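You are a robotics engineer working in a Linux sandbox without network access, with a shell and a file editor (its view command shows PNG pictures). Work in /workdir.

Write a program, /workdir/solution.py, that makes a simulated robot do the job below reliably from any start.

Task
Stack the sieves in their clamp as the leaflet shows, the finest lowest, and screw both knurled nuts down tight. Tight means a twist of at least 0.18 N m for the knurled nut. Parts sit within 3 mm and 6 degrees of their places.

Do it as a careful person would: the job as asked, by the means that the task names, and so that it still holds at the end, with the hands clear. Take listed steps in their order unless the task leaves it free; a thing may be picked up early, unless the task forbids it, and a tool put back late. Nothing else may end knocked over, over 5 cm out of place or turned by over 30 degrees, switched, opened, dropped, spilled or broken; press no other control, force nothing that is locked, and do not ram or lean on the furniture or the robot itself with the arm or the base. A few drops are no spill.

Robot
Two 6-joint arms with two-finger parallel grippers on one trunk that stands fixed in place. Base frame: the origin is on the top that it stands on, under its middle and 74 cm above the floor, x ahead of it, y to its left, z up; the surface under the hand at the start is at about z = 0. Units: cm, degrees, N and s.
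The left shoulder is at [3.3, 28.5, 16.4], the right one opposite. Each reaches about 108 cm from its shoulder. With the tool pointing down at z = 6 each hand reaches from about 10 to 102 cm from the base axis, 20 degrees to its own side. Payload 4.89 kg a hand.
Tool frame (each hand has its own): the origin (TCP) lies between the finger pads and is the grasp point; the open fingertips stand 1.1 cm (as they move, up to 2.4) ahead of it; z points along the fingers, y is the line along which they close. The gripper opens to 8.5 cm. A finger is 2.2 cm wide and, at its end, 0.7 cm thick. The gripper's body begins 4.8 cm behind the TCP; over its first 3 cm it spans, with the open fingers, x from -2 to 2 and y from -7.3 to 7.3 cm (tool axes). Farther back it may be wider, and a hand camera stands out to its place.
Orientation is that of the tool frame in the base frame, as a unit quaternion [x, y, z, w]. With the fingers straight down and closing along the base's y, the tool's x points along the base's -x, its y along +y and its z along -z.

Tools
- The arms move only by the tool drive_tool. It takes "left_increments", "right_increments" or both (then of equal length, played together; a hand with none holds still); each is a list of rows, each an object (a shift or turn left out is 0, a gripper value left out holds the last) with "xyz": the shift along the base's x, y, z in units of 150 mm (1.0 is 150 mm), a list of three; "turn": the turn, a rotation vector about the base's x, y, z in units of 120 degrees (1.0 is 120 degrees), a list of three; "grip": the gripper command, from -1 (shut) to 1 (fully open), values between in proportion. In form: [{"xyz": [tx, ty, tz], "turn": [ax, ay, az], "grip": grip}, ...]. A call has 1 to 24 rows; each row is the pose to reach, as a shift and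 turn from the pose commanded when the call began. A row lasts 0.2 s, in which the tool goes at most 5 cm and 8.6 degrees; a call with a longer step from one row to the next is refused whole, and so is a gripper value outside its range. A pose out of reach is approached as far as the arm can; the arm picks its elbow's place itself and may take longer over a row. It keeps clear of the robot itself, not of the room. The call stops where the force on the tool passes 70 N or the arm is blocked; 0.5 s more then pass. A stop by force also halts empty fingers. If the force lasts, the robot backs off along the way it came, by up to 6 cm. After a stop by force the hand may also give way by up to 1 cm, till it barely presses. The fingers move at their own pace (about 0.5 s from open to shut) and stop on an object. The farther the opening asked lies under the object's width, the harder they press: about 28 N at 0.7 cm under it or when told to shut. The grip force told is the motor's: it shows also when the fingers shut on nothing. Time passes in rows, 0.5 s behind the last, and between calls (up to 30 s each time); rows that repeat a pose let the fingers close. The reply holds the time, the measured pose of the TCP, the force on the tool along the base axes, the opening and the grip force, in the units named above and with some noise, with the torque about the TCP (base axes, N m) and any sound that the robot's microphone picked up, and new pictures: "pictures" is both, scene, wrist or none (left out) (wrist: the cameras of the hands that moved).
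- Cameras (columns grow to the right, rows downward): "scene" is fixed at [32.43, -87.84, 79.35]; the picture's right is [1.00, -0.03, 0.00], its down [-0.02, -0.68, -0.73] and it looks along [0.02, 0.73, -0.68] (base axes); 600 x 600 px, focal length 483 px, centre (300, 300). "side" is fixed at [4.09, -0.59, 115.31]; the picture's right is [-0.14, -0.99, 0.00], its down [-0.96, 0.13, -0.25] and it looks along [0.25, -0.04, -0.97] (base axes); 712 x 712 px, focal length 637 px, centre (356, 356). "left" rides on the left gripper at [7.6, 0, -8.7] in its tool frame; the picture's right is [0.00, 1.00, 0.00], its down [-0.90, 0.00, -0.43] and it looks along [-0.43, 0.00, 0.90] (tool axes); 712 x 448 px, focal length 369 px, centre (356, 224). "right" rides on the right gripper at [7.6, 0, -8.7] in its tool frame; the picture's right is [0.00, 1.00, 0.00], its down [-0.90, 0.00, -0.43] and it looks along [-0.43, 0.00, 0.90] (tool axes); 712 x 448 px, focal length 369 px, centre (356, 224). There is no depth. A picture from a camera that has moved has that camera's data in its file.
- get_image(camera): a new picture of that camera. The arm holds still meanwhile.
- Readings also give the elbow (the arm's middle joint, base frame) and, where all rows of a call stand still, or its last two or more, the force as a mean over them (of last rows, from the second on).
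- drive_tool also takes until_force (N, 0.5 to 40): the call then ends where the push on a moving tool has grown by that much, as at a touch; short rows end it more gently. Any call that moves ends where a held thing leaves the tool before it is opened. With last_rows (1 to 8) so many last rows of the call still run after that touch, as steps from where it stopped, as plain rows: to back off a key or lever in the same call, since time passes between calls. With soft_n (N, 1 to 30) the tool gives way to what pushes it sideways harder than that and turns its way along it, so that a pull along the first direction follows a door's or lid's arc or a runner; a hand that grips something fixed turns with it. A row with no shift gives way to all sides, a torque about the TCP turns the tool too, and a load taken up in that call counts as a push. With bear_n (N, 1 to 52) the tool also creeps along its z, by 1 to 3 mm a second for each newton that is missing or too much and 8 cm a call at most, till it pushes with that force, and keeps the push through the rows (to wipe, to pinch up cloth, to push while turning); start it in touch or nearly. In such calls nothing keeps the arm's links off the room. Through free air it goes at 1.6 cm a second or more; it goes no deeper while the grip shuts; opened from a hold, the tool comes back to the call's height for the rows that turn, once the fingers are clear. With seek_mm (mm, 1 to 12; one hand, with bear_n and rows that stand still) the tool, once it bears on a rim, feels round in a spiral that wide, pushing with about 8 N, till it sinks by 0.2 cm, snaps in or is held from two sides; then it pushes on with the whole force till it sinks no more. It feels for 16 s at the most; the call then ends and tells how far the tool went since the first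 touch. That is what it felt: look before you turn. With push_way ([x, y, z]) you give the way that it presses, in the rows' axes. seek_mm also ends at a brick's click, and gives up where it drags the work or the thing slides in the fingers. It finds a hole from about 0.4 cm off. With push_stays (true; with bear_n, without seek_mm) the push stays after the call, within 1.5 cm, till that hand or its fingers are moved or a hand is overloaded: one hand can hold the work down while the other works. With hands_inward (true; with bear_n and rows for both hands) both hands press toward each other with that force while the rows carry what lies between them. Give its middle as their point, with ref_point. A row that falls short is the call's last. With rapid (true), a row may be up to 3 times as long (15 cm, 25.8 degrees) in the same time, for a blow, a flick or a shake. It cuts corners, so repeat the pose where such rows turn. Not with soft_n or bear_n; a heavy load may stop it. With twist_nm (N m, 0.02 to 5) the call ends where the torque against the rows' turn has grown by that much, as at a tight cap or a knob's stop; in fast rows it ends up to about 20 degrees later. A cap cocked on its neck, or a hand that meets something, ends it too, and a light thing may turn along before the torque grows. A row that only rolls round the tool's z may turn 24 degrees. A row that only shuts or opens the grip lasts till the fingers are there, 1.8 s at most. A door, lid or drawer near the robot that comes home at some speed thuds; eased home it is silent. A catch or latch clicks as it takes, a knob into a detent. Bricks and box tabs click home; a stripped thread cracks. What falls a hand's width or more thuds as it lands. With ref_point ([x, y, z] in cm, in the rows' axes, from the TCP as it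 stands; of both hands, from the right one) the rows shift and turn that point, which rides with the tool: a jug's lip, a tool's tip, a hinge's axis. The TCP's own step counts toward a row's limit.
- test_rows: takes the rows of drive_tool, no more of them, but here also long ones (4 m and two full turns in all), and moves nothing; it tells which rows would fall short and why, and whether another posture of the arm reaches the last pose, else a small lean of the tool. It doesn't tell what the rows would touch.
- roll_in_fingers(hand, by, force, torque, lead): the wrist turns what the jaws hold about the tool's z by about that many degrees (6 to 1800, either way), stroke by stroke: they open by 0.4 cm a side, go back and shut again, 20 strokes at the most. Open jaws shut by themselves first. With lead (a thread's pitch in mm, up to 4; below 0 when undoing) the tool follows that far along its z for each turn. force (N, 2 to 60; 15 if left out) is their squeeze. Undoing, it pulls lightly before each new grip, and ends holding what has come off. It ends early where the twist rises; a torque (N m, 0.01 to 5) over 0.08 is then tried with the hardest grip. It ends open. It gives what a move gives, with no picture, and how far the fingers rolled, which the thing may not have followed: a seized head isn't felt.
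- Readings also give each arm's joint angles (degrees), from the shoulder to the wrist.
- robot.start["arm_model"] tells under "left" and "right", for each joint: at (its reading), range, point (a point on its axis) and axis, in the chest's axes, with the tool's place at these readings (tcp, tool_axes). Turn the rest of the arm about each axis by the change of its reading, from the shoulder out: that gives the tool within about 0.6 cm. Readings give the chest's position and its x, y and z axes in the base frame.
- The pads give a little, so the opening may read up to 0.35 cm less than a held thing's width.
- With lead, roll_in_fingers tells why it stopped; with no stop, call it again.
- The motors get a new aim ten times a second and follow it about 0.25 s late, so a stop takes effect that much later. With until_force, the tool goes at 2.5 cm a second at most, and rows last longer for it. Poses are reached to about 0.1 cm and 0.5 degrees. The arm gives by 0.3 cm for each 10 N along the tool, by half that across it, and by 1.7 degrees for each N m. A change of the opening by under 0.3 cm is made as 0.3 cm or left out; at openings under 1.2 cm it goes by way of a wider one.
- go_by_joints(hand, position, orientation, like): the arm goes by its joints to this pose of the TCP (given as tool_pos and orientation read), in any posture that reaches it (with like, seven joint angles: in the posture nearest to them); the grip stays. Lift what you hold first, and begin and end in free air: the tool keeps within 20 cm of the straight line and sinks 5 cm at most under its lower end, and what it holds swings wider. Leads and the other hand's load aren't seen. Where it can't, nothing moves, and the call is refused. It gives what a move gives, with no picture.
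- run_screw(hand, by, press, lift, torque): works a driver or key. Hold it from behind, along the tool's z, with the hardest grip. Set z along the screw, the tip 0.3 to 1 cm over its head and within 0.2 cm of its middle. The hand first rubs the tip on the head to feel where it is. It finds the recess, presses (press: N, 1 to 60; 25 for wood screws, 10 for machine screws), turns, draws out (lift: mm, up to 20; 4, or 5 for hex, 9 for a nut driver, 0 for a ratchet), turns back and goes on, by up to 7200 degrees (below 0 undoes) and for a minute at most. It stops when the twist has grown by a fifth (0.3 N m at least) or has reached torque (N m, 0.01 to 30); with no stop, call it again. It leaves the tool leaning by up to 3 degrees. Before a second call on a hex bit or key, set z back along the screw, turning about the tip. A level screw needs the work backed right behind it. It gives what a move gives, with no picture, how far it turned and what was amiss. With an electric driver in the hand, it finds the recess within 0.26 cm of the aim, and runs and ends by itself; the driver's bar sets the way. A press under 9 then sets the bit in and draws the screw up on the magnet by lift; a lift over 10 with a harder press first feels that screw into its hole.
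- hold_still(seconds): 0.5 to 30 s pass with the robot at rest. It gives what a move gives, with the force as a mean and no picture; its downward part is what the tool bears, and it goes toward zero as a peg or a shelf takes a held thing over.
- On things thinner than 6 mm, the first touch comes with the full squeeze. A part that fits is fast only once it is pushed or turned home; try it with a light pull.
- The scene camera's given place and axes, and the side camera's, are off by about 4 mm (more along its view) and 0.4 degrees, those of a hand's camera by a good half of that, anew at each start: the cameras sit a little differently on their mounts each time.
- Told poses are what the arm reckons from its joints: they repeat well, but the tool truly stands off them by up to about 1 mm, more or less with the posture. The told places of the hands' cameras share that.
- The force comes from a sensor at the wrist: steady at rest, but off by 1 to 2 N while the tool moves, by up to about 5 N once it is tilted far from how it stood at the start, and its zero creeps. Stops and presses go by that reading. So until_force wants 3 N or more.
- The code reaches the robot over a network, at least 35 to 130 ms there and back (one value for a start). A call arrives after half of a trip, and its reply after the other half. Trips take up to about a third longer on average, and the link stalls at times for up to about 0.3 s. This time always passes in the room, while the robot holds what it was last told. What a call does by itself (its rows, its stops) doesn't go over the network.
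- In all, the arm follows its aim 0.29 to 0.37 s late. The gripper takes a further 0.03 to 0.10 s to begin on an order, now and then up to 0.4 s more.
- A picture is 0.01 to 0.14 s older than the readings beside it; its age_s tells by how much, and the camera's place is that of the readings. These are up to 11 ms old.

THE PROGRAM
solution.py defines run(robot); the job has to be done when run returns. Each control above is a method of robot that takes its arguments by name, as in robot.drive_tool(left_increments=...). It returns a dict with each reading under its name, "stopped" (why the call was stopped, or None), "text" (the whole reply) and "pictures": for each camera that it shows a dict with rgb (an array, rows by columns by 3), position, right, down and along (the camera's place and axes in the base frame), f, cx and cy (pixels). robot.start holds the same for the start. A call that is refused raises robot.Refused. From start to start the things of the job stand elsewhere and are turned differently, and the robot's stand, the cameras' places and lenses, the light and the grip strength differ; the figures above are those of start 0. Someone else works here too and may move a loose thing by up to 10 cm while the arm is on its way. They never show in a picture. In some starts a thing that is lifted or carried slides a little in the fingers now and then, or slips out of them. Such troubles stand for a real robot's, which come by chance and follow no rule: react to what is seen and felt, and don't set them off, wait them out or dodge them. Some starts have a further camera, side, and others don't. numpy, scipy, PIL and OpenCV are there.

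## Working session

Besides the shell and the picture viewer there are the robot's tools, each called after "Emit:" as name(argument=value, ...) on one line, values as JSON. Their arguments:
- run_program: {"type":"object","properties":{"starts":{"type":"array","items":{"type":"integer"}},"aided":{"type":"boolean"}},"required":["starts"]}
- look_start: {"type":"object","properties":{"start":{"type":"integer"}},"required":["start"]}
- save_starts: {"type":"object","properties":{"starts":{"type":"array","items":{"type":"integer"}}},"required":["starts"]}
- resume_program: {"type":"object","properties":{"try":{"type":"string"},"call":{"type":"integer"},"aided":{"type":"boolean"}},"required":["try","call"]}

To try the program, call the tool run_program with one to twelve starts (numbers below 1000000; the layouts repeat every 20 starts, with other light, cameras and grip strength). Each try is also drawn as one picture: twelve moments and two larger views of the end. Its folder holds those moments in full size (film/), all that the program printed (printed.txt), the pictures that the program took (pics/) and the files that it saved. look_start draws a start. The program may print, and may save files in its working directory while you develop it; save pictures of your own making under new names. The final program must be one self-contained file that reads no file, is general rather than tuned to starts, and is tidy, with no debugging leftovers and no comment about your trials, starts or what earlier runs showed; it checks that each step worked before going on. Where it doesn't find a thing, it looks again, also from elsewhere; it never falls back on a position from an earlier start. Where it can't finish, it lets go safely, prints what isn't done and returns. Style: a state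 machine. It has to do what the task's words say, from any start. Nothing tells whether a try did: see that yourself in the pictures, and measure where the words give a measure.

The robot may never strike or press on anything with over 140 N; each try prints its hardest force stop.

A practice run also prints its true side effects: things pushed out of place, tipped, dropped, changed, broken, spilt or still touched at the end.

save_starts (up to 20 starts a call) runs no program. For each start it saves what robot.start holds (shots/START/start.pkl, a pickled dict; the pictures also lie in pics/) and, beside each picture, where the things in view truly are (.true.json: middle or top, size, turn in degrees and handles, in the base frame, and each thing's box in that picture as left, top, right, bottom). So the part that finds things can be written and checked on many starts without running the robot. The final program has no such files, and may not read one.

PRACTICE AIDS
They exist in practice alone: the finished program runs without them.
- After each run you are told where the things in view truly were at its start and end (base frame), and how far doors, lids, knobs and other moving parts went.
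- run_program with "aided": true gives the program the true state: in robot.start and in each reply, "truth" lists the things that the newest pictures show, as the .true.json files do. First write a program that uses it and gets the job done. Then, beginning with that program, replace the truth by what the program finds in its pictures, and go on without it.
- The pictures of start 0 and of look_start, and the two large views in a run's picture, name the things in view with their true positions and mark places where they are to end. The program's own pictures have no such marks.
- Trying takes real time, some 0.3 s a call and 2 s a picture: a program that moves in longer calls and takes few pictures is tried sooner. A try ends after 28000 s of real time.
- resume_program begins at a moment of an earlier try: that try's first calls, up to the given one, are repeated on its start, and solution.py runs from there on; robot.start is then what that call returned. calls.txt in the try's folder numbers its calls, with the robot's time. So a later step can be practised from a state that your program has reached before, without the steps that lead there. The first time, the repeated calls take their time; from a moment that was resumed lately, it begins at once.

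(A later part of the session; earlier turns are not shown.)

```bash
cd /workdir; cat src/e_arm.py src/f_scene.py
```

```text
# ---------------------------------------------------------------- moving one arm

ROWS = 22
TRAVEL_MARGIN = 1.5
TRAVEL_HEIGHTS = (14.0, 30.0, 36.0)
HUBS = ((42.0, -26.0), (38.0, -45.0), (44.0, -8.0))  # of the right arm


class Link:
    """The robot and its latest readings."""

    def __init__(self, robot):
        self.robot, self.readings = robot, robot.start

    def call(self, name, **arguments):
        try:
            reply = getattr(self.robot, name)(**arguments)
        except self.robot.Refused as why:
            raise Setback(f"{name} was refused: {why}") from None
        if "time_s" in reply:
            self.readings = reply
        return reply


class Arm:
    def __init__(self, link, side):
        self.link, self.side = link, side
        self.other = None
        self.load = None
        self.camera = NOMINAL

    def reading(self, name):
        return self.link.readings[f"{self.side}_{name}"]

    def frame(self):
        return np.array(self.reading("tool_pos")), Rotation.from_quat(self.reading("orientation")).as_matrix()

    def pose(self):
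        point, axes = self.frame()
        heading = bearing(axes[:, 1]) - 90
        return pose(point, heading, np.degrees(np.arctan2(dot(axes[:, 2], unit(heading)), -axes[2, 2])))

    def tool(self):
        """The hand and its load as balls."""
        balls = hand_balls(np.clip(self.reading("grip_width"), 0, OPEN))
        return balls if self.load is None else np.vstack([balls, self.load.balls()])

    def body(self, at=None):
        """The whole arm as balls in the base frame."""
        at = (self.pose() if at is None else at)[None]
        _, inner, outer = arm_chain(self.side, at)
        tool = self.tool()
        balls = np.concatenate([inner, outer, carried(tool[tool[:, 3] > 0.8], at)], 1)[0]
        return balls[np.isfinite(balls).all(1)]

    def rows(self, poses, opening=None):
        point, axes = self.frame()
        grip = {} if opening is None else {"grip": grip_value(opening)}
        turns = Rotation.from_matrix(tool_axes(poses) @ axes.T).as_rotvec(degrees=True)
        for before, turn in zip(turns, turns[1:]):
            if norm(turn - before) > 180:
                turn *= 1 - 360 / norm(turn)
        return {f"{self.side}_increments": [{"xyz": ((p[:3] - point) / 15).tolist(), "turn": (turn / 120).tolist(), **grip}
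                                            for p, turn in zip(poses, turns)]}

    def reaches(self, way, opening=None):
        """Whether the robot itself expects to get through these waypoints."""
        poses = sampled(unwound([self.pose(), *way]), 30, 60)
        return "fall short" not in self.link.call("test_rows", **self.rows(poses, opening))["text"]

    def play(self, poses, opening=None, pictures="none", **options):
        """Drive through the poses, a row each, until a call is stopped."""
        chunks = np.array_split(poses, -(-len(poses) // ROWS))
        for chunk in chunks:
            reply = self.link.call("drive_tool", **self.rows(chunk, opening), **options,
                                   pictures=pictures if chunk is chunks[-1] else "none")
            if reply["stopped"]:
                break
        return reply

    def follow(self, way, opening=None, look=False):
        """Go through free air along the waypoints; with look, return the view from the last one."""
        for waypoints in (way, way[-1:]):
            way = unwound([self.pose(), *waypoints])
            poses = [p for a, b in zip(way, way[1:]) for p in (*sampled([a, b]), b)]
            reply = self.play(np.array(poses + poses[-1:] * look), opening, "wrist" if look else "none")
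            if reply["stopped"]:
                trouble = Setback if "held thing" in reply["stopped"] else Bump
                raise trouble(f"the {self.side} arm was {reply['stopped']}")
            miss = near_heading(self.pose(), way[-1]) - way[-1]
            if norm(miss[:3]) < 0.5 and norm(miss[3:]) < 2.5:
                return self.view(reply) if look else None
        raise Setback(f"the {self.side} hand fell short of its pose")

    def rise(self, z, **options):
        """Go straight up to a height; a leaning hand goes only as high as the arm can take it."""
        here = self.pose()
        poses = sampled([here, raised(here, max(z - here[2], 0))], 2.0)
        if abs(here[4]) > 5:
            free = clearance(self.side, raised(poses, 1.0), self.tool(), WALL, self.other.body(), 0) > -2
            poses = [here, *poses[np.cumprod(free) > 0]]
        return self.follow(poses[-1:], **options)

    def feel(self, way, stride, force=4.0):
        """Creep along the waypoints till the hand touches something; returns whether it did."""
        return bool(self.play(sampled(unwound([self.pose(), *way]), stride, 3.0), until_force=force)["stopped"])

    def bear(self, force):
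        """Press down for a while, giving way to all sides."""
        self.link.call("drive_tool", **{f"{self.side}_increments": [{"xyz": [0, 0, 0]}] * ROWS}, bear_n=force, soft_n=1.0)

    def stay(self, look, **row):
        reply = self.link.call("drive_tool", **{f"{self.side}_increments": [row] * 2}, pictures="wrist" if look else "none")
        return self.view(reply) if look else None

    def look(self):
        return self.stay(True, xyz=[0, 0, 0])

    def grip(self, opening, look=False):
        return self.stay(look, grip=grip_value(opening))

    def let_go(self):
        self.grip(SHAPES[self.load.part.kind].opening)
        self.load = None

    def holds(self):
        return self.load is not None and abs(self.reading("grip_width") - SHAPES[self.load.part.kind].width + 0.08) < 0.4

    def view(self, reply):
        return View(reply["pictures"][self.side], self.camera, *self.frame(), self.reading("grip_width"))

    def route(self, goal, prisms, tool):
        """The shortest free way to a pose out of a few plain ones, or None."""
        start, other = self.pose(), self.other.body()
        ways = []
        for turn in (0, -360, 360):
            end = near_heading(goal, start) + [0, 0, 0, turn, 0]
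            if abs(end[3] - start[3]) > 350:
                continue
            ways.append([start, end])
            for height in (max(start[2], end[2]), *TRAVEL_HEIGHTS):
                up, over = (raised(p, max(height - p[2], 0)) for p in (start, end))
                hubs = [[pose((x, y * MIRROR[self.side], max(up[2], over[2])), start[3] + share * (end[3] - start[3]))]
                        for (x, y), share in itertools.product(HUBS, (0.5, 0, 1))]
                outward = [[up]] + [[start, pose(up[:3], up[3])]] * int(abs(start[4]) > 5)
                inward = [[over, end]] + [[pose(over[:3], over[3]), end]] * int(abs(end[4]) > 5)
                ways += [a + b + c for a, b, c in itertools.product(outward, [[]] + hubs, inward)]
        for way in sorted(ways, key=lambda way: len(sampled([start] + way))):
            poses = sampled(way)
            near_end = np.minimum(*(norm(poses[:, :2] - p[:2]) for p in (start, goal))) < 3
            rising = clearance(self.side, sampled([start, way[0]]), tool, FAR_AWAY, other, 0) > -2
            if rising.all() and (clearance(self.side, poses, tool, prisms, other, np.where(near_end, 0.1, TRAVEL_MARGIN)) > -0.1).all():
                legs = [(a, b) for a, b in zip([start] + way, way) if norm(b - a) > 1e-6]
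                return [p for a, b in legs for p in [(a + b) / 2] * int(abs(b[3] - a[3]) > 170) + [b]] or [way[-1]]
        return None


def grip_value(opening):
    return float(np.clip(2 * opening / OPEN - 1, -1, 1))


def near_heading(p, other):
    """The same pose, its heading within half a turn of the other's."""
    return pose(p[:3], other[3] + wrap(p[3] - other[3]), p[4])


def unwound(way):
    """The waypoints, each reached from the one before by the shorter turn."""
    return list(itertools.accumulate(way, lambda before, p: near_heading(p, before)))


# ---------------------------------------------------------------- what is known of the table

SEATS = {**{kind: FLOOR + PITCH * i for i, kind in enumerate(STACK)},  # heights of the undersides
         "bar": SHOULDER, "washer": SHOULDER + 1.4, "nut": SHOULDER + 2.4}
NUT_START = 23.6  # where a nut meets the thread
CLOSE = 32.0  # from nearer than this a label can be read


def part_balls(kind, origin, axes):
    radius = SHAPES[kind].radius
    spots = np.linspace(-7.3, 7.3, 9)[:, None] * unit(0.0) if kind == "bar" else max(radius - 1.3, 0) * unit(np.arange(0.0, 360, 45))
    size = min(radius, 1.35)
    return np.column_stack([origin + (spots + size * UP) @ axes.T, np.full(len(spots), size)])


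@dataclass(eq=False)
class Part:
    kind: str
    origin: np.ndarray  # the middle of its underside
    angle: float = None  # the bearing of a sieve's label or of the bar's length
    merit: float = 0.0
    blank: list = field(default_factory=list)  # the sides from which a sieve showed no label
    set_aside: int = 0

    def prism(self):
        shape = SHAPES[self.kind]
        if self.kind == "bar":
            return prism(self.origin, shape.height, half=(BAR_HALF, shape.radius), angle=self.angle)
        return prism(self.origin, shape.height, shape.radius)

    def balls(self):
        return part_balls(self.kind, self.origin, level_axes(self.angle or 0.0))[None]

    def likely_angle(self):
        """The known angle; for a label not yet seen, the unseen side that is most towards the robot."""
        if self.angle is not None:
            return self.angle
        sides = 180 + np.array([0.0, 40, -40, 80, -80, 120, -120, 180])
        return next((a for a in sides if all(abs(wrap(a - seen)) > 60 for seen in self.blank)), sides[0])

    def covers(self, point):
        return prism_gap(np.array([[*at_height(point, 0.3), 0]]), [self.prism()]) < 0.6


@dataclass
class Hold:
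    """How a part sits in the fingers: its origin and axes in the tool frame, its angle from its own x."""
    part: Part
    offset: np.ndarray
    axes: np.ndarray
    angle: float = None
    found: float = 0.0

    @property
    def tilt(self):
        return np.degrees(np.arctan2(self.axes[2, 0], -self.axes[2, 2]))

    def frame(self, tcp, tool):
        return tcp + tool @ self.offset, tool @ self.axes

    def measure(self, view):
        """Fit the part again: it has stayed, slid down, turned between the pads, or shifted as well."""
        shape, (origin, axes) = SHAPES[self.part.kind], self.frame(view.tcp, view.tool)
        lever = (shape.pinch + shape.height) / 2 * UP
        outline, pivot = posed(OUTLINES[self.part.kind], -lever), origin + axes @ lever
        fit = refine(view, outline, pivot, axes, (0.03, 0.03, 0, 0, 0, 0), (2, 1.5))
        rivals = [fit_height(view, outline, pivot, axes)]
        if self.part.kind not in ("lid", "washer", "nut"):
            rivals += [refine(view, outline, pivot, leaned(axes, 0, pitch), (0.03, 0.03, 0.03, 0, 2, 0)) for pitch in (-6, -3, 3, 6)]
        for rival in sorted(rivals, key=lambda rival: rival.found):
            changed = norm(rival.origin - pivot) > 0.15 or norm(rival.axes[:, 0] - axes[:, 0]) > np.radians(1.8)
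            if changed and rival.found > fit.found + 0.05:
                fit = rival
        if fit.found < self.found - 0.25:
            shifts = grid(1.2, 0.1) @ axes.T[[0, 2, 1]]
            starts = [best_shift(view, outline, pivot, leaned(axes, 0, pitch), shifts) for pitch in (0, -8, 8, -16, 16)]
            rival = max((refine(view, outline, *start, (0.2, 0.05, 0.5, 0, 3, 0)) for start in starts), key=lambda f: f.found)
            if rival.found > max(fit.found + 0.15, self.found - 0.15):
                fit = rival
        self.offset, self.axes = (fit.origin - fit.axes @ lever - view.tcp) @ view.tool, view.tool.T @ fit.axes

    def hand_pose(self, origin, heading):
        """The pose that has the part standing level at this place."""
        hand = pose(origin, heading, self.tilt)
        hand[:3] -= tool_axes(hand) @ self.offset
        return hand

    def balls(self):
        return part_balls(self.part.kind, self.offset, self.axes)

    def corners(self, view):
        """Points round the part, in the base frame."""
        shape = SHAPES[self.part.kind]
        plan = (shape.radius + 0.15) * unit(np.arange(0.0, 360, 20))
        plan[:, 0] += np.sign(plan[:, 0]) * (BAR_HALF - 0.5) * (self.part.kind == "bar")
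        return view.tcp + (self.offset + np.vstack([plan, plan + shape.height * UP]) @ self.axes.T) @ view.tool.T


def things_in(view, kinds, low, high):
    """The parts of these kinds that a view shows on a patch of the table."""
    plan, robot = Plan(view, low, high), arm_foot("left") + arm_foot("right") + CAMERA_STAND[:1]
    parts = [Part(kind, fit.origin, fit.angle if kind in ("bar", "clamp", "fallen") else None, merit)
             for kind in kinds for fit, merit in sightings(view, plan, kind)
             if prism_gap(np.array([[*fit.origin, 0]]), robot) > 0.8]
    return sorted(parts, key=lambda part: -part.merit)


def without_rivals(parts):
    """Of parts that claim the same place, the likeliest."""
    kept = []
    for part in sorted(parts, key=lambda part: -part.merit):
        if not any(other.covers(part.origin) or part.covers(other.origin) for other in kept):
            kept.append(part)
    return kept


class Scene:
    def __init__(self):
        self.clamp = None
        self.fallen = False  # the clamp lies on its side, and its place is the one where it will stand
        self.leaflet = [prism((66, 0), 27, half=(14, 45))]
        self.loose = []
        self.placed = []  # pairs of kind and place along the clamp
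        self.mirages = []  # where a close look did not bear out a far one

    def to_do(self):
        return STEPS[len(self.placed):]

    def missing(self):
        """The kinds of which fewer are known than are needed."""
        known = [part.kind for part in self.loose]
        return [kind for kind in dict.fromkeys(self.to_do()) if known.count(kind) < self.to_do().count(kind)]

    def free_places(self, kind):
        places = (SPAN, -SPAN) if kind in ("washer", "nut") else (0.0,)
        return [x for x in places if (kind, x) not in self.placed]

    def seat(self, kind, x, z=None):
        return self.clamp.origin + self.clamp.axes @ [x, 0, SEATS[kind] if z is None else z]

    def front(self):
        """The bearing of the clamp's long side that faces the robot."""
        return 180 + wrap(self.clamp.angle - 90, 180)

    def stack_top(self):
        stacked = [kind for kind, _ in self.placed if kind in STACK]
        return SEATS[stacked[-1]] + SHAPES[stacked[-1]].height if stacked else 0.0

    def barred(self):
        return len(self.placed) > len(STACK)

    # obstacles

    def fixtures(self, arm):
        return WALL + CAMERA_STAND + arm_foot(arm.other.side) + self.leaflet

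    def posts(self):
        return [prism(self.seat("bar", x), top, radius) for x in (SPAN, -SPAN)
                for top, radius in ((SHOULDER, POST), (STUD_TOP, STUD))]

    def standing(self):
        centre, angle = self.clamp.origin, self.clamp.angle
        prisms = [prism(centre, BASE_TOP, half=BASE_HALF, angle=angle), prism(centre, max(self.stack_top(), RING_TOP), RING)]
        return prisms + self.posts() + [prism(centre, STUD_TOP + 0.7, 1.5, (SPAN, 0), angle, SHOULDER)] * self.barred()

    def lying(self):
        origin, axes = self.clamp.origin, self.clamp.axes
        posts = origin + fallen_posts(np.arange(3, STUD_TOP, 1.2)) @ axes.T
        base = prism(origin + axes @ [0, 7.2, 0], 10.2, half=(BASE_HALF[0], 2.2), angle=self.clamp.angle)
        return [base] + [prism(point, point[2] + POST, POST + 0.2) for point in posts]

    def on_table(self, without=None):
        return (self.lying() if self.fallen else self.standing()) + [part.prism() for part in self.loose if part is not without]

    def for_travel(self, arm):
        """Loose parts may have been moved, so all the table counts as taken up to their height."""
        prisms = self.fixtures(arm) + [prism((30, -5), CUP.height, half=(40, 70))]
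        if self.fallen:
            prisms += self.lying()
        elif self.clamp is not None:
            prisms += [prism(self.clamp.origin, STUD_TOP + 0.7, 1.5 if self.barred() else POST, (SPAN, 0), self.clamp.angle),
                       prism(self.clamp.origin, self.stack_top(), CUP.radius)]
        return prisms

    def in_the_way(self):
        """The loose parts where a fallen clamp is to stand."""
        return [part for part in self.loose if self.fallen and prism_gap(part.balls(), self.standing()) < 0.7]

    # learning from views

    def believable(self, part):
        on_leaflet = prism_gap(np.array([[*part.origin, 0]]), self.leaflet[:1]) < 0
        in_stack = self.placed and norm((part.origin - self.clamp.origin)[:2]) < RING
        mirage = part.merit < 0.65 and any(norm(part.origin - spot) < 1.5 for spot in self.mirages)
        return not (on_leaflet or in_stack or mirage)

    def take_stock(self, sighted):
        """Rebuild the list of loose parts from what several far views showed."""
        merged = []
        for part in sorted(filter(self.believable, sighted), key=lambda part: -part.merit):
            same = next((p for p in merged if p.kind == part.kind and norm(p.origin - part.origin) < 1.5), None)
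            if same is None:
                merged.append(Part(part.kind, part.origin, part.angle, part.merit))
            else:
                same.merit += part.merit / 2
        clamp = max((p for p in merged if p.kind not in STEPS), key=lambda p: p.merit, default=None)
        if clamp is not None:
            self.fallen = clamp.kind == "fallen"
            self.clamp = Fit(clamp.origin, level_axes(clamp.angle if self.fallen else wrap(clamp.angle + 90, 180) - 90))
        self.loose = []
        for part in without_rivals([p for p in merged if p.kind in STEPS]):
            if part.kind in self.missing():
                self.loose.append(part)

    def update(self, view, centre, reach):
        """Correct the loose parts round a place from a view; returns those that it shows."""
        low, high = np.maximum(centre[:2] - reach, BENCH[0]), np.minimum(centre[:2] + reach, BENCH[1])
        news = without_rivals(filter(self.believable, things_in(view, dict.fromkeys(self.to_do()), low, high)))
        pairs = [(norm(new.origin - old.origin), new, old) for new in news for old in self.loose if new.kind == old.kind]
        seen = []
        for gap, new, old in sorted(pairs, key=lambda pair: pair[0]):
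            if old not in seen and new in news and (gap < 1.5 or (new.merit > 0.45 and gap < 16)):
                if gap > 1.0:
                    old.angle, old.blank = None, []
                old.origin, old.angle = new.origin, new.angle if new.kind == "bar" else old.angle
                seen.append(old)
                news.remove(new)
        for new in news:
            if new.merit > 0.5 and new.kind in self.missing():
                self.loose.append(new)
                seen.append(new)
        for part in seen:
            if part.kind in SIEVES and norm(view.eye - part.origin) < CLOSE:
                label = label_bearing(view, part.origin, np.eye(3))
                part.angle = part.angle if label is None else label
                part.blank += [bearing(view.eye - part.origin)] * (label is None)
        return seen

    def refit_clamp(self, view, load=None):
        """Measure the clamp afresh; returns how far it stood from where it was thought to be."""
        tops = {x: posed(tip_outline, (x, 0, STUD_TOP)) for x in (SPAN, -SPAN) if self.barred()}
        tops |= {x: posed(OUTLINES[kind], (x, 0, SEATS[kind])) for kind, x in self.placed if x}

        def outline(eye):
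            if self.fallen:
                return fallen_outline(eye)
            return np.vstack([clamp_outline(eye, self.stack_top(), self.barred()), *(top(eye) for top in tops.values())])

        mask = view.hiding(load.corners(view)) if load else None
        level = level_axes(self.clamp.angle)
        before = self.seat("bar", 0)
        for reach, step, turns in ((0.6, 0.15, (-1.5, 0, 1.5)), (11.0, 0.3, np.arange(-21.0, 22, 3))):
            origin, axes = best_shift(view, outline, at_height(before, 0), level, grid(reach, step), turns, mask)
            fit = refine(view, outline, origin, axes, (0.5, 0.5, 0, 0.2, 0.2, 3), (5, 3, 2, 1.5), mask)
            if fit.found > 0.55 and fit.in_view > 0.15:
                self.clamp = fit
                return norm(self.seat("bar", 0) - before)
        raise Setback("the clamp does not show where it should")

    def rim(self, view, load):
        """The middle of the rim that the held part is to sit in."""
        below = self.placed[-1][0] if self.placed else None
        outline = ring_outline if below is None else pan_rim_outline if below == "pan" else sieve_rim_outline
        guess = self.seat("pan", 0, SEATS.get(below, 0.0))
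        fit = fit_place(view, outline, guess, 0.4, 0.05, (2, 1.5), view.hiding(load.corners(view)))
        return fit.origin if fit.found > 0.5 and fit.in_view > 0.15 else guess

    def stud_tip(self, view, x, load):
        """The middle of a stud's end face, in a list that is empty where the view does not show it."""
        fit = fit_place(view, tip_outline, self.seat("bar", x, STUD_TOP), 0.3, 0.03, (1.5, 1, 1), view.hiding(load.corners(view)))
        return [fit.origin] * int(fit.found > 0.35 and fit.in_view > 0.6)

    def part_at_seat(self, view, kind, x):
        """A part in its place, or else caught somewhere above it; None where the view shows neither."""
        outline, seat, axes = OUTLINES[kind], self.seat(kind, x), level_axes(self.clamp.angle)
        fit = refine(view, outline, *best_shift(view, outline, seat, axes, grid(0.75, 0.075)), (0.3, 0.3, 0.3, 3, 3, 1))
        if fit.found > 0.5 and self.is_home(fit, kind, x):
            return fit
        perch = SPIGOT if kind in STACK else STUD_TOP - SEATS[kind]
        leans = [(0, 0), (0, 6), (0, -6)] + [(10, 0), (-10, 0), (0, 12), (0, -12)] * (kind != "bar")
        fits = [refine(view, outline, *best_shift(view, outline, seat + share * perch * UP, leaned(axes, *lean), grid(1.8, 0.15)),
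                       (0.3, 0.3, 0.5, 4, 4, 2)) for share in (0.3, 0.7, 1.0) for lean in leans]
        return max((f for f in fits if f.found > 0.6 and f.origin[2] > seat[2] - 0.45), key=lambda f: f.found, default=None)

    def is_home(self, fit, kind, x):
        miss = fit.origin - self.seat(kind, x)
        return norm(miss[:2]) < 0.8 and abs(miss[2]) < 0.35 and fit.lean < 5
```

```bash
cd /workdir; cat src/g_plan.py
```

```text
# ---------------------------------------------------------------- choosing a move

HOVER = 5.0  # over the grasp
ENTRY = 26.6  # a part's underside as it passes over the studs
GRASP_MARGIN = 0.35
POST_OPENING = 4.0
TILTS = (0, 15, -15, 25, -25, 35, -35, 45, -45)
COMPASS = np.arange(0.0, 360, 5)
PARKING = ((46, -55), (52, -52), (54, -46), (54, -40))  # of the right arm; the later ones swing its shoulder less


@dataclass
class Move:
    """One arm takes a part, to a place in the clamp or, without one, to a better spot on the table."""
    arm: Arm
    part: Part
    pick: np.ndarray
    place: float = None
    heading: float = None
    cost: float = 0.0
    taken: bool = False  # the part is off the table and not yet known to be in its place
    fitted: bool = False  # the hand has felt it go home


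def pick_poses(part, headings, tilt):
    shape, lean = SHAPES[part.kind], np.sin(np.radians(tilt))
    tips = part.origin + 0.9 * lean * unit(headings) + (shape.pinch + 0.85 * abs(lean)) * UP
    poses = np.column_stack([tips, headings, np.full(len(headings), float(tilt))])
    poses[:, :3] -= tip_lead(shape.width) * tool_axes(poses)[..., 2]
    return poses


def hold_from(part, pick):
    tool, angle = tool_axes(pick), part.angle
    return Hold(part, (part.origin - pick[:3]) @ tool, tool.T @ level_axes(pick[3]), None if angle is None else angle - pick[3])


class Planner:
    def __init__(self, scene):
        self.scene = scene
        self.ruled_out = []  # pairs of arm and pose to which there was no way
        self.blocked = []  # and those on the way to which it ran into something

    def parked(self, arm):
        """The first parking place in which the arm is well clear of the clamp."""
        poses = np.array([pose((x, y * MIRROR[arm.side], 37), 0) for x, y in PARKING])
        room = prism_gap(arm_chain(arm.side, poses)[1], self.scene.for_travel(arm))
        return poses[np.minimum(room, 1.5).argmax()]

    def room(self, arm, poses, tool, prisms, margin=GRASP_MARGIN):
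        """The room to spare at each pose; a little more where the hand already is, so that a plan does not waver."""
        def like(p, axes):
            return (norm((poses - p)[:, :axes]) < 1.5) & (abs(wrap(poses[:, 3] - p[3])) < 18) & (abs(poses[:, 4] - p[4]) < 5)

        room = clearance(arm.side, poses, tool, prisms, arm.other.body(self.parked(arm.other)), margin) + 0.15 * like(arm.pose(), 2)
        for p in (p for who, p in self.ruled_out + self.blocked if who is arm):
            room[like(p, 3)] = -1
        return room

    def table_cost(self, arm, part, poses):
        """The cost of going down to each pose on the table and up again; infinite where there is no room."""
        scene, hand = self.scene, hand_balls(SHAPES[part.kind].opening)
        prisms = scene.fixtures(arm) + scene.on_table(part)
        room = np.minimum(self.room(arm, poses, hand, prisms), self.room(arm, raised(poses, 2.5), hand, prisms))
        above = self.room(arm, raised(poses, HOVER), hand, scene.for_travel(arm), 0.3)
        return np.where(np.minimum(room, above) > 0, 1.5 - np.minimum(room, 1.5), np.inf) + self.roll_cost(arm, poses)

    def clamp_cost(self, arm, hold, x, headings):
        """The cost of setting a held part in its place with each heading."""
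        scene, kind = self.scene, hold.part.kind
        poses = np.array([hold.hand_pose(scene.seat(kind, x), heading) for heading in headings])
        prisms = scene.fixtures(arm) + (scene.posts() if kind in STACK else [])
        room = np.minimum.reduce([self.room(arm, raised(poses, dz), hand_balls(SHAPES[kind].opening), prisms)
                                  for dz in np.linspace(0, ENTRY - SEATS[kind], 3)])
        cost = np.where(room > 0, 2 * (1.3 - np.minimum(room, 1.3)), np.inf)
        return cost + self.roll_cost(arm, poses) * (8 if kind == "nut" else 1)

    @staticmethod
    def roll_cost(arm, poses):
        return np.nan_to_num(arm_chain(arm.side, poses)[0][:, 5] / 180) ** 2

    def pick_cost(self, arm, part, poses):
        here = arm.pose()
        cost = self.table_cost(arm, part, poses) + norm(poses[:, :2] - self.parked(arm)[:2]) / 40
        cost += abs(wrap(poses[:, 3] - here[3])) / (60 if norm(here[:2] - part.origin[:2]) < 4 else 400)
        if part.kind in SIEVES:
            askew = abs(wrap(poses[:, 3] + 180 - part.likely_angle()))
            cost += np.clip(askew - 50, 0, 30) / (4 if part.angle is None else 40)
        return cost

    def place_headings(self, kind):
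        return self.scene.clamp.angle + (np.array([0.0, 180]) if kind == "bar" else COMPASS)

    def direct(self, arm, part, x):
        """The best way for an arm to take a part straight to a place in the clamp."""
        headings = self.place_headings(part.kind)
        if part.kind in SIEVES:
            grips = headings + part.likely_angle() - self.scene.front()
        else:
            grips = headings - headings[0] + (part.angle or 0.0)
        picks = pick_poses(part, grips, 0)
        cost = self.pick_cost(arm, part, picks)[:, None] + self.clamp_cost(arm, hold_from(part, picks[0]), x, headings)
        if part.kind in SIEVES:
            cost[~np.eye(len(cost), dtype=bool)] = np.inf
        i, j = np.unravel_index(cost.argmin(), cost.shape)
        return Move(arm, part, picks[i], x, headings[j], cost[i, j] + norm(self.scene.seat("bar", x)[:2] - self.parked(arm)[:2]) / 40)

    def awkward(self, arm, part, tilt):
        """The best way for an arm to pick a part up at all."""
        picks = pick_poses(part, part.angle + np.array([0.0, 180]) if part.kind == "bar" else COMPASS, tilt)
        cost = self.table_cost(arm, part, picks) + abs(tilt) / 25 + norm(picks[:, :2] - self.parked(arm)[:2]) / 40
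        here = arm.pose()
        if norm(here[:2] - part.origin[:2]) < 4:
            cost += (abs(wrap(picks[:, 3] - here[3])) + abs(tilt - here[4])) / 40
        return Move(arm, part, picks[cost.argmin()], cost=cost.min())

    def options(self, arms):
        """Groups of moves, the most useful first: to the clamp, to a better spot, and with a neighbour out of the way."""
        scene, kind = self.scene, self.scene.to_do()[0]
        parts = scene.in_the_way()
        if not parts:
            parts = [part for part in scene.loose if part.kind == kind]
            yield [self.direct(arm, part, x) for arm in arms for part in parts for x in scene.free_places(kind)]
        yield [self.awkward(arm, part, tilt) for arm in arms for part in parts for tilt in TILTS]
        neighbours = [other for other in scene.loose if not other.set_aside
                      and any(other is not part and prism_gap(other.balls(), [part.prism()]) < 3 for part in parts)]
        yield [self.awkward(arm, part, tilt) for arm in arms for part in neighbours for tilt in TILTS]

    def next_move(self, arms):
        """The best move for the next step; None where no such part is known within reach."""
        possible = ([move for move in moves if np.isfinite(move.cost)] for moves in self.options(arms))
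        return min(next(filter(None, possible), []), key=lambda move: move.cost, default=None)

    def spot(self, arm):
        """A pose that sets the held part down in the open, turned as it is wanted in the clamp."""
        scene, hold = self.scene, arm.load
        part = hold.part
        spots = np.array([(x, y, 0.0) for x in np.arange(26, 49, 2) for y in np.arange(-48, 49, 2)])
        size = BAR_HALF if part.kind == "bar" else SHAPES[part.kind].radius
        balls = np.pad(spots + UP / 2, ((0, 0), (0, 1)), constant_values=size)[:, None]
        free = np.minimum(prism_gap(balls, scene.on_table(part) + scene.standing() + scene.leaflet), prism_gap(balls, scene.posts()) + size - 9)
        home = (38, -22 * MIRROR[arm.side] * (part.set_aside % 2 == 0))
        order = np.argsort(norm(spots[:, :2] - home) / 8 - np.minimum(free, 3.5))
        headings = arm.pose()[3] + COMPASS
        wanted = scene.clamp.angle if part.kind == "bar" else scene.front()
        for origin in spots[order][free[order] > 0.8][:12]:
            poses = np.array([hold.hand_pose(origin, heading) for heading in headings])
            cost = self.table_cost(arm, part, poses)
            if hold.angle is None:
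                cost += abs(wrap(headings - headings[0])) / 60
            else:
                cost += abs(wrap(headings + hold.angle - wanted, 180 if part.kind == "bar" else 360)) / 60
            if np.isfinite(cost.min()):
                return poses[cost.argmin()]
        raise Setback("no free spot is left on the table")

    def swing(self, arms):
        """An arm, and its poses as it raises a fallen clamp by one post, as one would a ladder."""
        scene, clamp, ways = self.scene, self.scene.clamp, []
        leans = np.concatenate([np.linspace(LYING, 90, 4), np.linspace(86, 0, 22)])
        for arm, x, z, tilt in itertools.product(arms, (SPAN, -SPAN), (15, 13, 11), (50, 40, 60)):
            poses = np.array([pose(clamp.origin + clamp.axes @ (origin + axes @ [x, 0, z]), clamp.angle + 90, tilt - lean)
                              for lean, (origin, axes) in zip(leans, map(tipped, leans))])
            poses[:, :3] -= tool_axes(poses)[..., 2]
            prisms = scene.fixtures(arm) + [part.prism() for part in scene.loose]
            room = self.room(arm, np.vstack([raised(poses[0], HOVER), poses, backed(poses[-1])]), hand_balls(POST_OPENING), prisms)
            ways.append((min(room.min(), 1.5) + z / 20 - abs(tilt - 50) / 100 if room.min() > 0 else -np.inf, arm, poses))
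        merit, arm, poses = max(ways, key=lambda way: way[0])
        if merit == -np.inf:
            raise Stuck("the clamp lies on its side, out of the hands' reach")
        return arm, poses
```

```bash
cd /workdir; cat src/h_job.py
```

```text
# ---------------------------------------------------------------- the job

MOST_STATES, MOST_SURVEYS = 120, 4  # for one step
MOST_BUMPS = 3
OVERVIEW = (("right", 38, -40), ("left", 38, 26), ("left", 40, 4), ("right", 40, -18))
FURTHER_VIEWS = (("right", 30, -18), ("right", 32, -56), ("right", 47, -36), ("left", 30, 14), ("left", 34, 48), ("left", 47, 20))
CLEAR = 30.4  # the hand's height when it is free of the clamp


class Job:
    """A state machine: each state is a method that returns the next one."""

    def __init__(self, robot):
        self.link = Link(robot)
        self.arms = {side: Arm(self.link, side) for side in MIRROR}
        self.arms["left"].other, self.arms["right"].other = self.arms["right"], self.arms["left"]
        self.scene = Scene()
        self.planner = Planner(self.scene)
        self.move = None
        self.states = self.surveys = self.bumps = 0

    def run(self):
        state = self.wake
        while state:
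            self.states += 1
            try:
                if self.states == MOST_STATES:
                    raise Stuck("one step takes too many tries")
                state = state()
            except Setback as why:
                print(f"setback: {why}")
                state = self.recover
            except Stuck as why:
                print(f"stopped: {why}; not done: {', '.join(self.scene.to_do()) or 'parking the arms'}")
                state = self.give_up

    # moving about

    def free_way(self, arm, goal, opening=None, onward=()):
        way = arm.route(goal, self.scene.for_travel(arm), arm.tool() if opening is None else hand_balls(opening))
        return way if way and arm.reaches([*way, *onward], opening) else None

    def travel(self, arm, goal, opening=None, look=False, onward=()):
        """Go to a pose, provided that the hand can also go onward from it."""
        way, aims = self.free_way(arm, goal, opening, onward), [(arm, p) for p in (goal, *onward)]
        if way is None:
            self.planner.ruled_out.append(aims[-1])
            raise Setback(f"the {arm.side} arm has no free way")
        try:
            return arm.follow(way, opening, look)
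        except Bump:
            self.planner.blocked += aims
            self.bumps += 1
            if self.bumps == MOST_BUMPS:
                raise Stuck("something unseen is in the arms' way") from None
            raise

    def park(self, arm):
        goal = self.planner.parked(arm)
        if norm(arm.pose()[:3] - goal[:3]) > 2:
            self.travel(arm, goal, None if arm.load else OPEN)

    def overview(self, side, x, y):
        """A view straight down from high up; the fingers in it show how the camera sits."""
        arm = self.arms[side]
        if norm(arm.other.pose()[:2] - (x, y)) < 32:
            self.park(arm.other)
        view = self.travel(arm, pose((x, y, 37), 0, -25), OPEN, look=True)
        if arm.camera.matched < 0.75:
            fitted = fitted_camera(self.link.readings["pictures"][side], view.table_colour())
            arm.camera = max(fitted, arm.camera, key=lambda camera: camera.matched)
        return arm.view(self.link.readings)

    # states: finding the parts

    def wake(self):
        for arm in self.arms.values():
            arm.rise(37, opening=OPEN)
        return self.survey

    def survey(self):
        """Look the table over, from further places too while something is missing."""
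        scene = self.scene
        self.surveys += 1
        if self.surveys > MOST_SURVEYS:
            raise Stuck(f"no {scene.to_do()[0] if scene.clamp else 'clamp'} stands in view and within reach")
        self.planner.ruled_out.clear()
        kinds = list(dict.fromkeys(scene.to_do())) + ["clamp"] * (not scene.placed)
        views = [self.overview(*place) for place in OVERVIEW]
        scene.leaflet = leaflet_prisms(views)
        sighted = []
        while views:
            sighted += things_in(views.pop(), kinds, *BENCH)
        scene.take_stock(sighted)
        kinds += ["fallen"] * (scene.clamp is None or scene.fallen)
        for place in FURTHER_VIEWS:
            if scene.clamp is None or scene.missing():
                sighted += things_in(self.overview(*place), kinds, *BENCH)
                scene.take_stock(sighted)
        return self.approach

    def search(self):
        """Look round the place where the part was, from higher up."""
        arm, part = self.move.arm, self.move.part
        for height in (17, 30):
            if part in self.scene.update(arm.rise(height, look=True), part.origin, 16):
                return self.approach
        self.scene.mirages.append(part.origin)
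        return self.survey

    def approach(self):
        """Choose the arm and the grasp for the next step."""
        if not self.scene.to_do():
            return self.finish
        if self.scene.fallen and not self.scene.in_the_way():
            return self.raise_clamp
        move = self.scene.clamp and self.planner.next_move(self.arms.values())
        if move is None:
            return self.survey
        self.move = move
        return self.hover

    def hover(self):
        """Hover over the part till a fresh look agrees with the plan."""
        move = self.move
        self.park(move.arm.other)
        view = self.travel(move.arm, raised(move.pick, HOVER), SHAPES[move.part.kind].opening, True, [move.pick])
        if move.part not in self.scene.update(view, move.part.origin, 12):
            return self.search
        fresh = self.planner.next_move([move.arm])
        if fresh is None:
            return self.approach
        self.move, change = fresh, near_heading(fresh.pick, move.pick) - move.pick
        return self.grasp if norm(change[:3]) < 0.6 and norm(change[3:]) < 11 else self.hover

    # states: taking a part

    def grasp(self):
        arm, part, pick = self.move.arm, self.move.part, self.move.pick
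        shape, outline = SHAPES[part.kind], OUTLINES[part.kind]
        touched = arm.feel([raised(pick, HOVER - 0.5), pick], 0.5, 5.0)
        fit = fit_on_table(arm.look(), outline, part.origin, pick[3], 0.45)
        if touched or fit.found < 0.45 or norm(fit.origin - part.origin) > 0.35:
            arm.rise(pick[2] + HOVER)
            return self.approach
        pick = pick + [*(fit.origin - part.origin), 0, 0]
        part.origin = fit.origin
        arm.follow([pick])
        view = arm.grip(shape.width - 1.0, look=True)
        fit = refine(view, outline, part.origin, level_axes(pick[3]), (0.2, 0.2, 0, 0, 0, 0), (3, 2, 1.5))
        hold = arm.load = Hold(part, (fit.origin - view.tcp) @ view.tool, view.tool.T @ fit.axes,
                               None if part.angle is None else part.angle - pick[3], fit.found)
        if not arm.holds():
            raise Setback(f"the fingers missed the {part.kind}")
        self.scene.loose.remove(part)
        self.move.taken = True
        if part.kind in SIEVES:
            label = label_bearing(view, fit.origin, fit.axes)
            hold.angle = hold.angle if label is None else label
        arm.rise(pick[2] + HOVER)
        unread = part.kind in SIEVES and hold.angle is None and part.set_aside < 2
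        return self.set_aside if self.move.place is None or unread else self.carry

    def check_hold(self, view):
        arm = self.move.arm
        if not arm.holds():
            raise Setback(f"the {self.move.part.kind} slipped out of the fingers")
        arm.load.measure(view)

    def set_aside(self):
        """Stand the held part on a free spot, from where it can be taken squarely."""
        arm, part = self.move.arm, self.move.part
        hold, goal = arm.load, self.planner.spot(arm)
        origin = goal[:3] + tool_axes(goal) @ hold.offset
        self.check_hold(self.travel(arm, raised(goal, HOVER), look=True, onward=[goal]))
        goal = hold.hand_pose(origin, goal[3])
        arm.follow([raised(goal, HOVER), raised(goal, 3.2)])
        arm.feel([raised(goal, -0.4)], 0.2)
        arm.let_go()
        part.set_aside += 1
        self.back_on_table(origin, None if hold.angle is None else hold.angle + goal[3])
        arm.rise(goal[2] + HOVER)
        return self.approach

    def back_on_table(self, point, angle):
        part, self.move.taken = self.move.part, False
        part.origin, part.angle, part.blank = at_height(point, 0), angle, []
        self.scene.loose.append(part)

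    # states: fitting a part

    def over_seat(self, z):
        move = self.move
        return move.arm.load.hand_pose(self.scene.seat(move.part.kind, move.place, z), move.heading)

    def settle_heading(self):
        """A sieve's label is to face the front, and the bar to lie along the clamp."""
        move, hold = self.move, self.move.arm.load
        if move.part.kind in SIEVES and hold.angle is not None:
            move.heading = self.scene.front() - hold.angle
        elif move.part.kind == "bar":
            move.heading += wrap(self.scene.clamp.angle - move.heading, 180)

    def carry(self):
        """Bring the part over the clamp and measure both; the bar waits to one side, to leave the studs in view."""
        move, arm, kind = self.move, self.move.arm, self.move.part.kind
        self.settle_heading()
        goal = self.over_seat(ENTRY)
        goal[:3] += 4.0 * unit(goal[3] + 90) * (kind == "bar")
        view = self.travel(arm, goal, look=True, onward=[self.over_seat(SEATS[kind])])
        self.check_hold(view)
        if self.scene.refit_clamp(view, arm.load) > 0.7:
            return self.carry
        self.settle_heading()
        cost = self.planner.clamp_cost(arm, arm.load, move.place, [move.heading])
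        if not np.isfinite(cost[0]) or abs(arm.load.tilt) > (2.5 if kind == "nut" else 12):
            return self.set_aside
        return self.stack if kind in STACK else self.fit_bar if kind == "bar" else self.fit_on_stud

    def underside(self):
        """The height of the highest point of the held part's underside, from a fresh look."""
        arm, kind = self.move.arm, self.move.part.kind
        self.check_hold(arm.look())
        origin, axes = arm.load.frame(*arm.frame())
        return origin[2] + abs(axes[2, 0]) * (SPAN if kind == "bar" else SHAPES[kind].radius)

    def sink(self, aim, end, stride, force=4.0):
        """Lower the part by feel, to a height at the most; an aim is a place and a heading."""
        self.move.arm.feel([self.move.arm.load.hand_pose(at_height(aim[0], end), aim[1])], stride, force)
        return self.underside()

    def probe(self, aim, start, end, stride):
        """Lift the part to a height, move it over an aim and lower it there."""
        arm = self.move.arm
        over = arm.load.hand_pose(at_height(aim[0], start), aim[1])
        arm.follow([raised(arm.pose(), max(over[2] - arm.pose()[2], 0)), over])
        return self.sink(aim, end, stride)

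    def find_way_in(self, aims, end, inside, stride):
        """Try aim after aim over a stud till the part sinks under a height."""
        for aim in aims:
            if self.probe(aim, STUD_TOP + 0.6, end, stride) < inside:
                return aim
        raise Setback(f"the {self.move.part.kind} does not go over the stud")

    def stack(self):
        """Go down between the posts and seat the part in the rim under it; under a light push its chamfer centres it."""
        move, arm, seat = self.move, self.move.arm, SEATS[self.move.part.kind]
        view = arm.follow([self.over_seat(ENTRY), self.over_seat(seat + 2.0)], look=True)
        self.check_hold(view)
        centre = self.scene.rim(view, arm.load)
        for shift in grid(0.3, 0.3):
            gap = self.probe((centre + shift, move.heading), seat + 1.3, seat - 0.7, 0.15) - seat
            for _ in range(2):
                if 0.25 < gap < 1.0:
                    arm.bear(5.5)
                    gap = self.underside() - seat
            if gap < -0.5 or abs(arm.load.tilt) > 12:
                break
            if gap <= 0.25:
                return self.release
        raise Setback(f"the {move.part.kind} does not find its seat")

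    def stud_tip(self, x, offsets):
        """Measure a stud's tip with the held part at these offsets from it, ahead and aside; further ahead if need be."""
        arm, heading, scene = self.move.arm, self.move.heading, self.scene
        for further in (0, 1.5, 3.0):
            tips = []
            for ahead, aside in offsets:
                over = scene.seat("bar", x, STUD_TOP) + level_axes(heading) @ [ahead + further, aside, 4.0]
                way = self.free_way(arm, arm.load.hand_pose(over, heading))
                if way:
                    view = arm.follow(way, look=True)
                    self.check_hold(view)
                    if further:
                        scene.refit_clamp(view, arm.load)
                    tips += scene.stud_tip(view, x, arm.load)
            if tips:
                return np.mean(tips, 0)
        raise Setback("the tip of the stud does not show")

    def fit_bar(self):
        """Pass both holes over the studs; the aims shift each end sideways, and the bar lengthwise."""
        heading = self.move.heading
        behind = -SPAN * np.sign(dot(self.scene.clamp.axes[:, 0], unit(heading)))
        front, back = (self.stud_tip(x, ((5.5, 3.7), (5.5, -3.7))) for x in (-behind, behind))
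        heading = self.move.heading = bearing(front - back)
        shifts = sorted(itertools.product((0, 0.1, -0.1), repeat=3), key=norm)
        aims = [((front + back) / 2 + level_axes(heading) @ [along, (a + b) / 2, 0], heading + np.degrees((a - b) / (2 * SPAN)))
                for along, a, b in shifts]
        self.move.arm.follow([self.over_seat(ENTRY)])
        return self.slide_down(self.find_way_in(aims, STUD_TOP - 0.55, STUD_TOP - 0.35, 0.06))

    def fit_on_stud(self):
        """Pass a washer over its stud, or set a nut on the start of the thread."""
        move = self.move
        tip = self.stud_tip(move.place, ((0, 0),))
        aims = [(tip + shift, move.heading) for shift in grid(0.2, 0.1)]
        if move.part.kind == "nut":
            self.find_way_in(aims, NUT_START - 0.4, NUT_START + 0.1, 0.08)
            return self.screw
        return self.slide_down(self.find_way_in(aims, STUD_TOP - 0.7, STUD_TOP - 0.45, 0.08))

    def slide_down(self, aim):
        seat = SEATS[self.move.part.kind]
        for force in (4.0, 5.5, 7.0):
            if self.sink(aim, seat - 0.5, 0.18, force) < seat + 0.3:
                return self.release
        self.move.arm.let_go()
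        return self.inspect

    def screw(self):
        """Run the nut down, watching that it sinks, till the twist rises to what is asked."""
        arm, twists = self.move.arm, list(TWISTS)
        nut, _ = arm.load.frame(*arm.frame())
        arm.load = None
        while twists:
            stop = self.link.call("roll_in_fingers", hand=arm.side, by=1800, lead=THREAD, torque=twists[0])["stopped"] or ""
            if "nothing" in stop:
                arm.grip(SHAPES["nut"].opening)
                break
            before, nut = nut, fit_height(arm.look(), nut_outline, nut, np.eye(3)).origin
            seated = nut[2] < SEATS["nut"] + 0.25
            if seated and "twist" in stop:
                self.move.fitted = True
                return self.inspect
            if nut[2] > before[2] - 0.1:
                twists = twists[1:] * int(seated)
        raise Setback("the nut does not come down tight")

    def release(self):
        self.move.arm.let_go()
        self.move.fitted = True
        return self.inspect

    def inspect(self):
        """See, with the hand just above it, whether the part sits in its place."""
        move, scene, kind = self.move, self.scene, self.move.part.kind
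        seat = scene.seat(kind, move.place)
        hand = pick_poses(Part(kind, seat), move.arm.pose()[3:4], 0)[0]
        fit = scene.part_at_seat(move.arm.rise(hand[2] + 3.5, look=True), kind, move.place)
        if fit is not None and not (scene.is_home(fit, kind, move.place) and (move.fitted or kind != "nut")):
            move.part.origin, move.fitted = fit.origin, False
            return self.regrasp
        move.taken = False
        if fit is not None or move.fitted:
            scene.placed.append((kind, move.place))
            self.states = self.surveys = 0
        move.arm.rise(CLEAR)
        return self.approach

    # states: putting things right

    def recover(self):
        """Back out of whatever went wrong and take the step up again."""
        move, clamp = self.move, self.scene.clamp
        if move is None:
            return self.wake
        arm, kind = move.arm, move.part.kind
        if arm.load and not arm.holds():
            arm.let_go()
        here = arm.pose()
        arm.rise(CLEAR if norm((here[:3] - clamp.origin)[:2]) < SPAN + 2 else 9)
        if arm.load:
            return self.set_aside
        if move.taken and move.place is not None and norm((here[:3] - self.scene.seat(kind, move.place))[:2]) < 5:
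            return self.revisit
        if move.taken:
            self.back_on_table(here, here[3] if kind == "bar" else None)
        return self.approach

    def raise_clamp(self):
        """Stand a fallen clamp up again, once a close look agrees with the plan."""
        scene, self.move = self.scene, None
        arm, swing = self.planner.swing(self.arms.values())
        self.park(arm.other)
        view = self.travel(arm, raised(swing[0], HOVER), POST_OPENING, True, swing[::5])
        scene.update(view, scene.clamp.origin, 16)
        if scene.refit_clamp(view) > 0.3 or scene.in_the_way():
            return self.approach
        touched = arm.feel([swing[0]], 0.4)
        arm.grip(0.4)
        if not touched and abs(arm.reading("grip_width") - 2 * POST) < 0.3:
            arm.feel(swing[1:], 0.8, 25.0)
        arm.grip(POST_OPENING)
        arm.follow([backed(arm.pose())])
        scene.clamp, scene.fallen = None, False
        return self.wake

    def revisit(self):
        """Bring the empty hand back over the place where the part left it."""
        move, kind = self.move, self.move.part.kind
        hand = pick_poses(Part(kind, self.scene.seat(kind, move.place)), np.array([move.heading]), 0)[0]
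        self.travel(move.arm, raised(hand, CLEAR - hand[2]), SHAPES[kind].opening)
        move.arm.feel([raised(hand, 3.5)], 0.5, 5.0)
        return self.inspect

    def regrasp(self):
        """Take up a part that lies amiss; a nut that resists a light pull is on the thread and is screwed on."""
        move, arm, part = self.move, self.move.arm, self.move.part
        pick = pick_poses(part, np.array([move.heading]), 0)[0]
        arm.follow([raised(arm.pose(), max(pick[2] + 2.5 - arm.pose()[2], 0)), raised(pick, 2.5)])
        arm.feel([pick], 0.25)
        view = arm.grip(SHAPES[part.kind].width - 1.0, look=True)
        part.angle = pick[3] if part.kind == "bar" else None
        arm.load = hold_from(part, arm.pose())
        arm.load.offset[1], arm.load.found = 0.0, 1.0
        self.check_hold(view)
        if arm.feel([raised(arm.pose(), 1.0)], 0.1, 5.0) and part.kind == "nut":
            return self.screw
        arm.rise(CLEAR)
        return self.set_aside

    # states: the end

    def finish(self):
        for arm in self.arms.values():
            self.park(arm)
        print("done: the sieves are stacked and both nuts are tight")

    def give_up(self):
        """Put down what is held and take the hands out of the way, as far as that works."""
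        steps = [self.set_aside] * bool(self.move and self.move.arm.holds())
        for step in steps + [partial(self.park, arm) for arm in self.arms.values()]:
            with suppress(Setback):
                step()


def run(robot):
    Job(robot).run()
```

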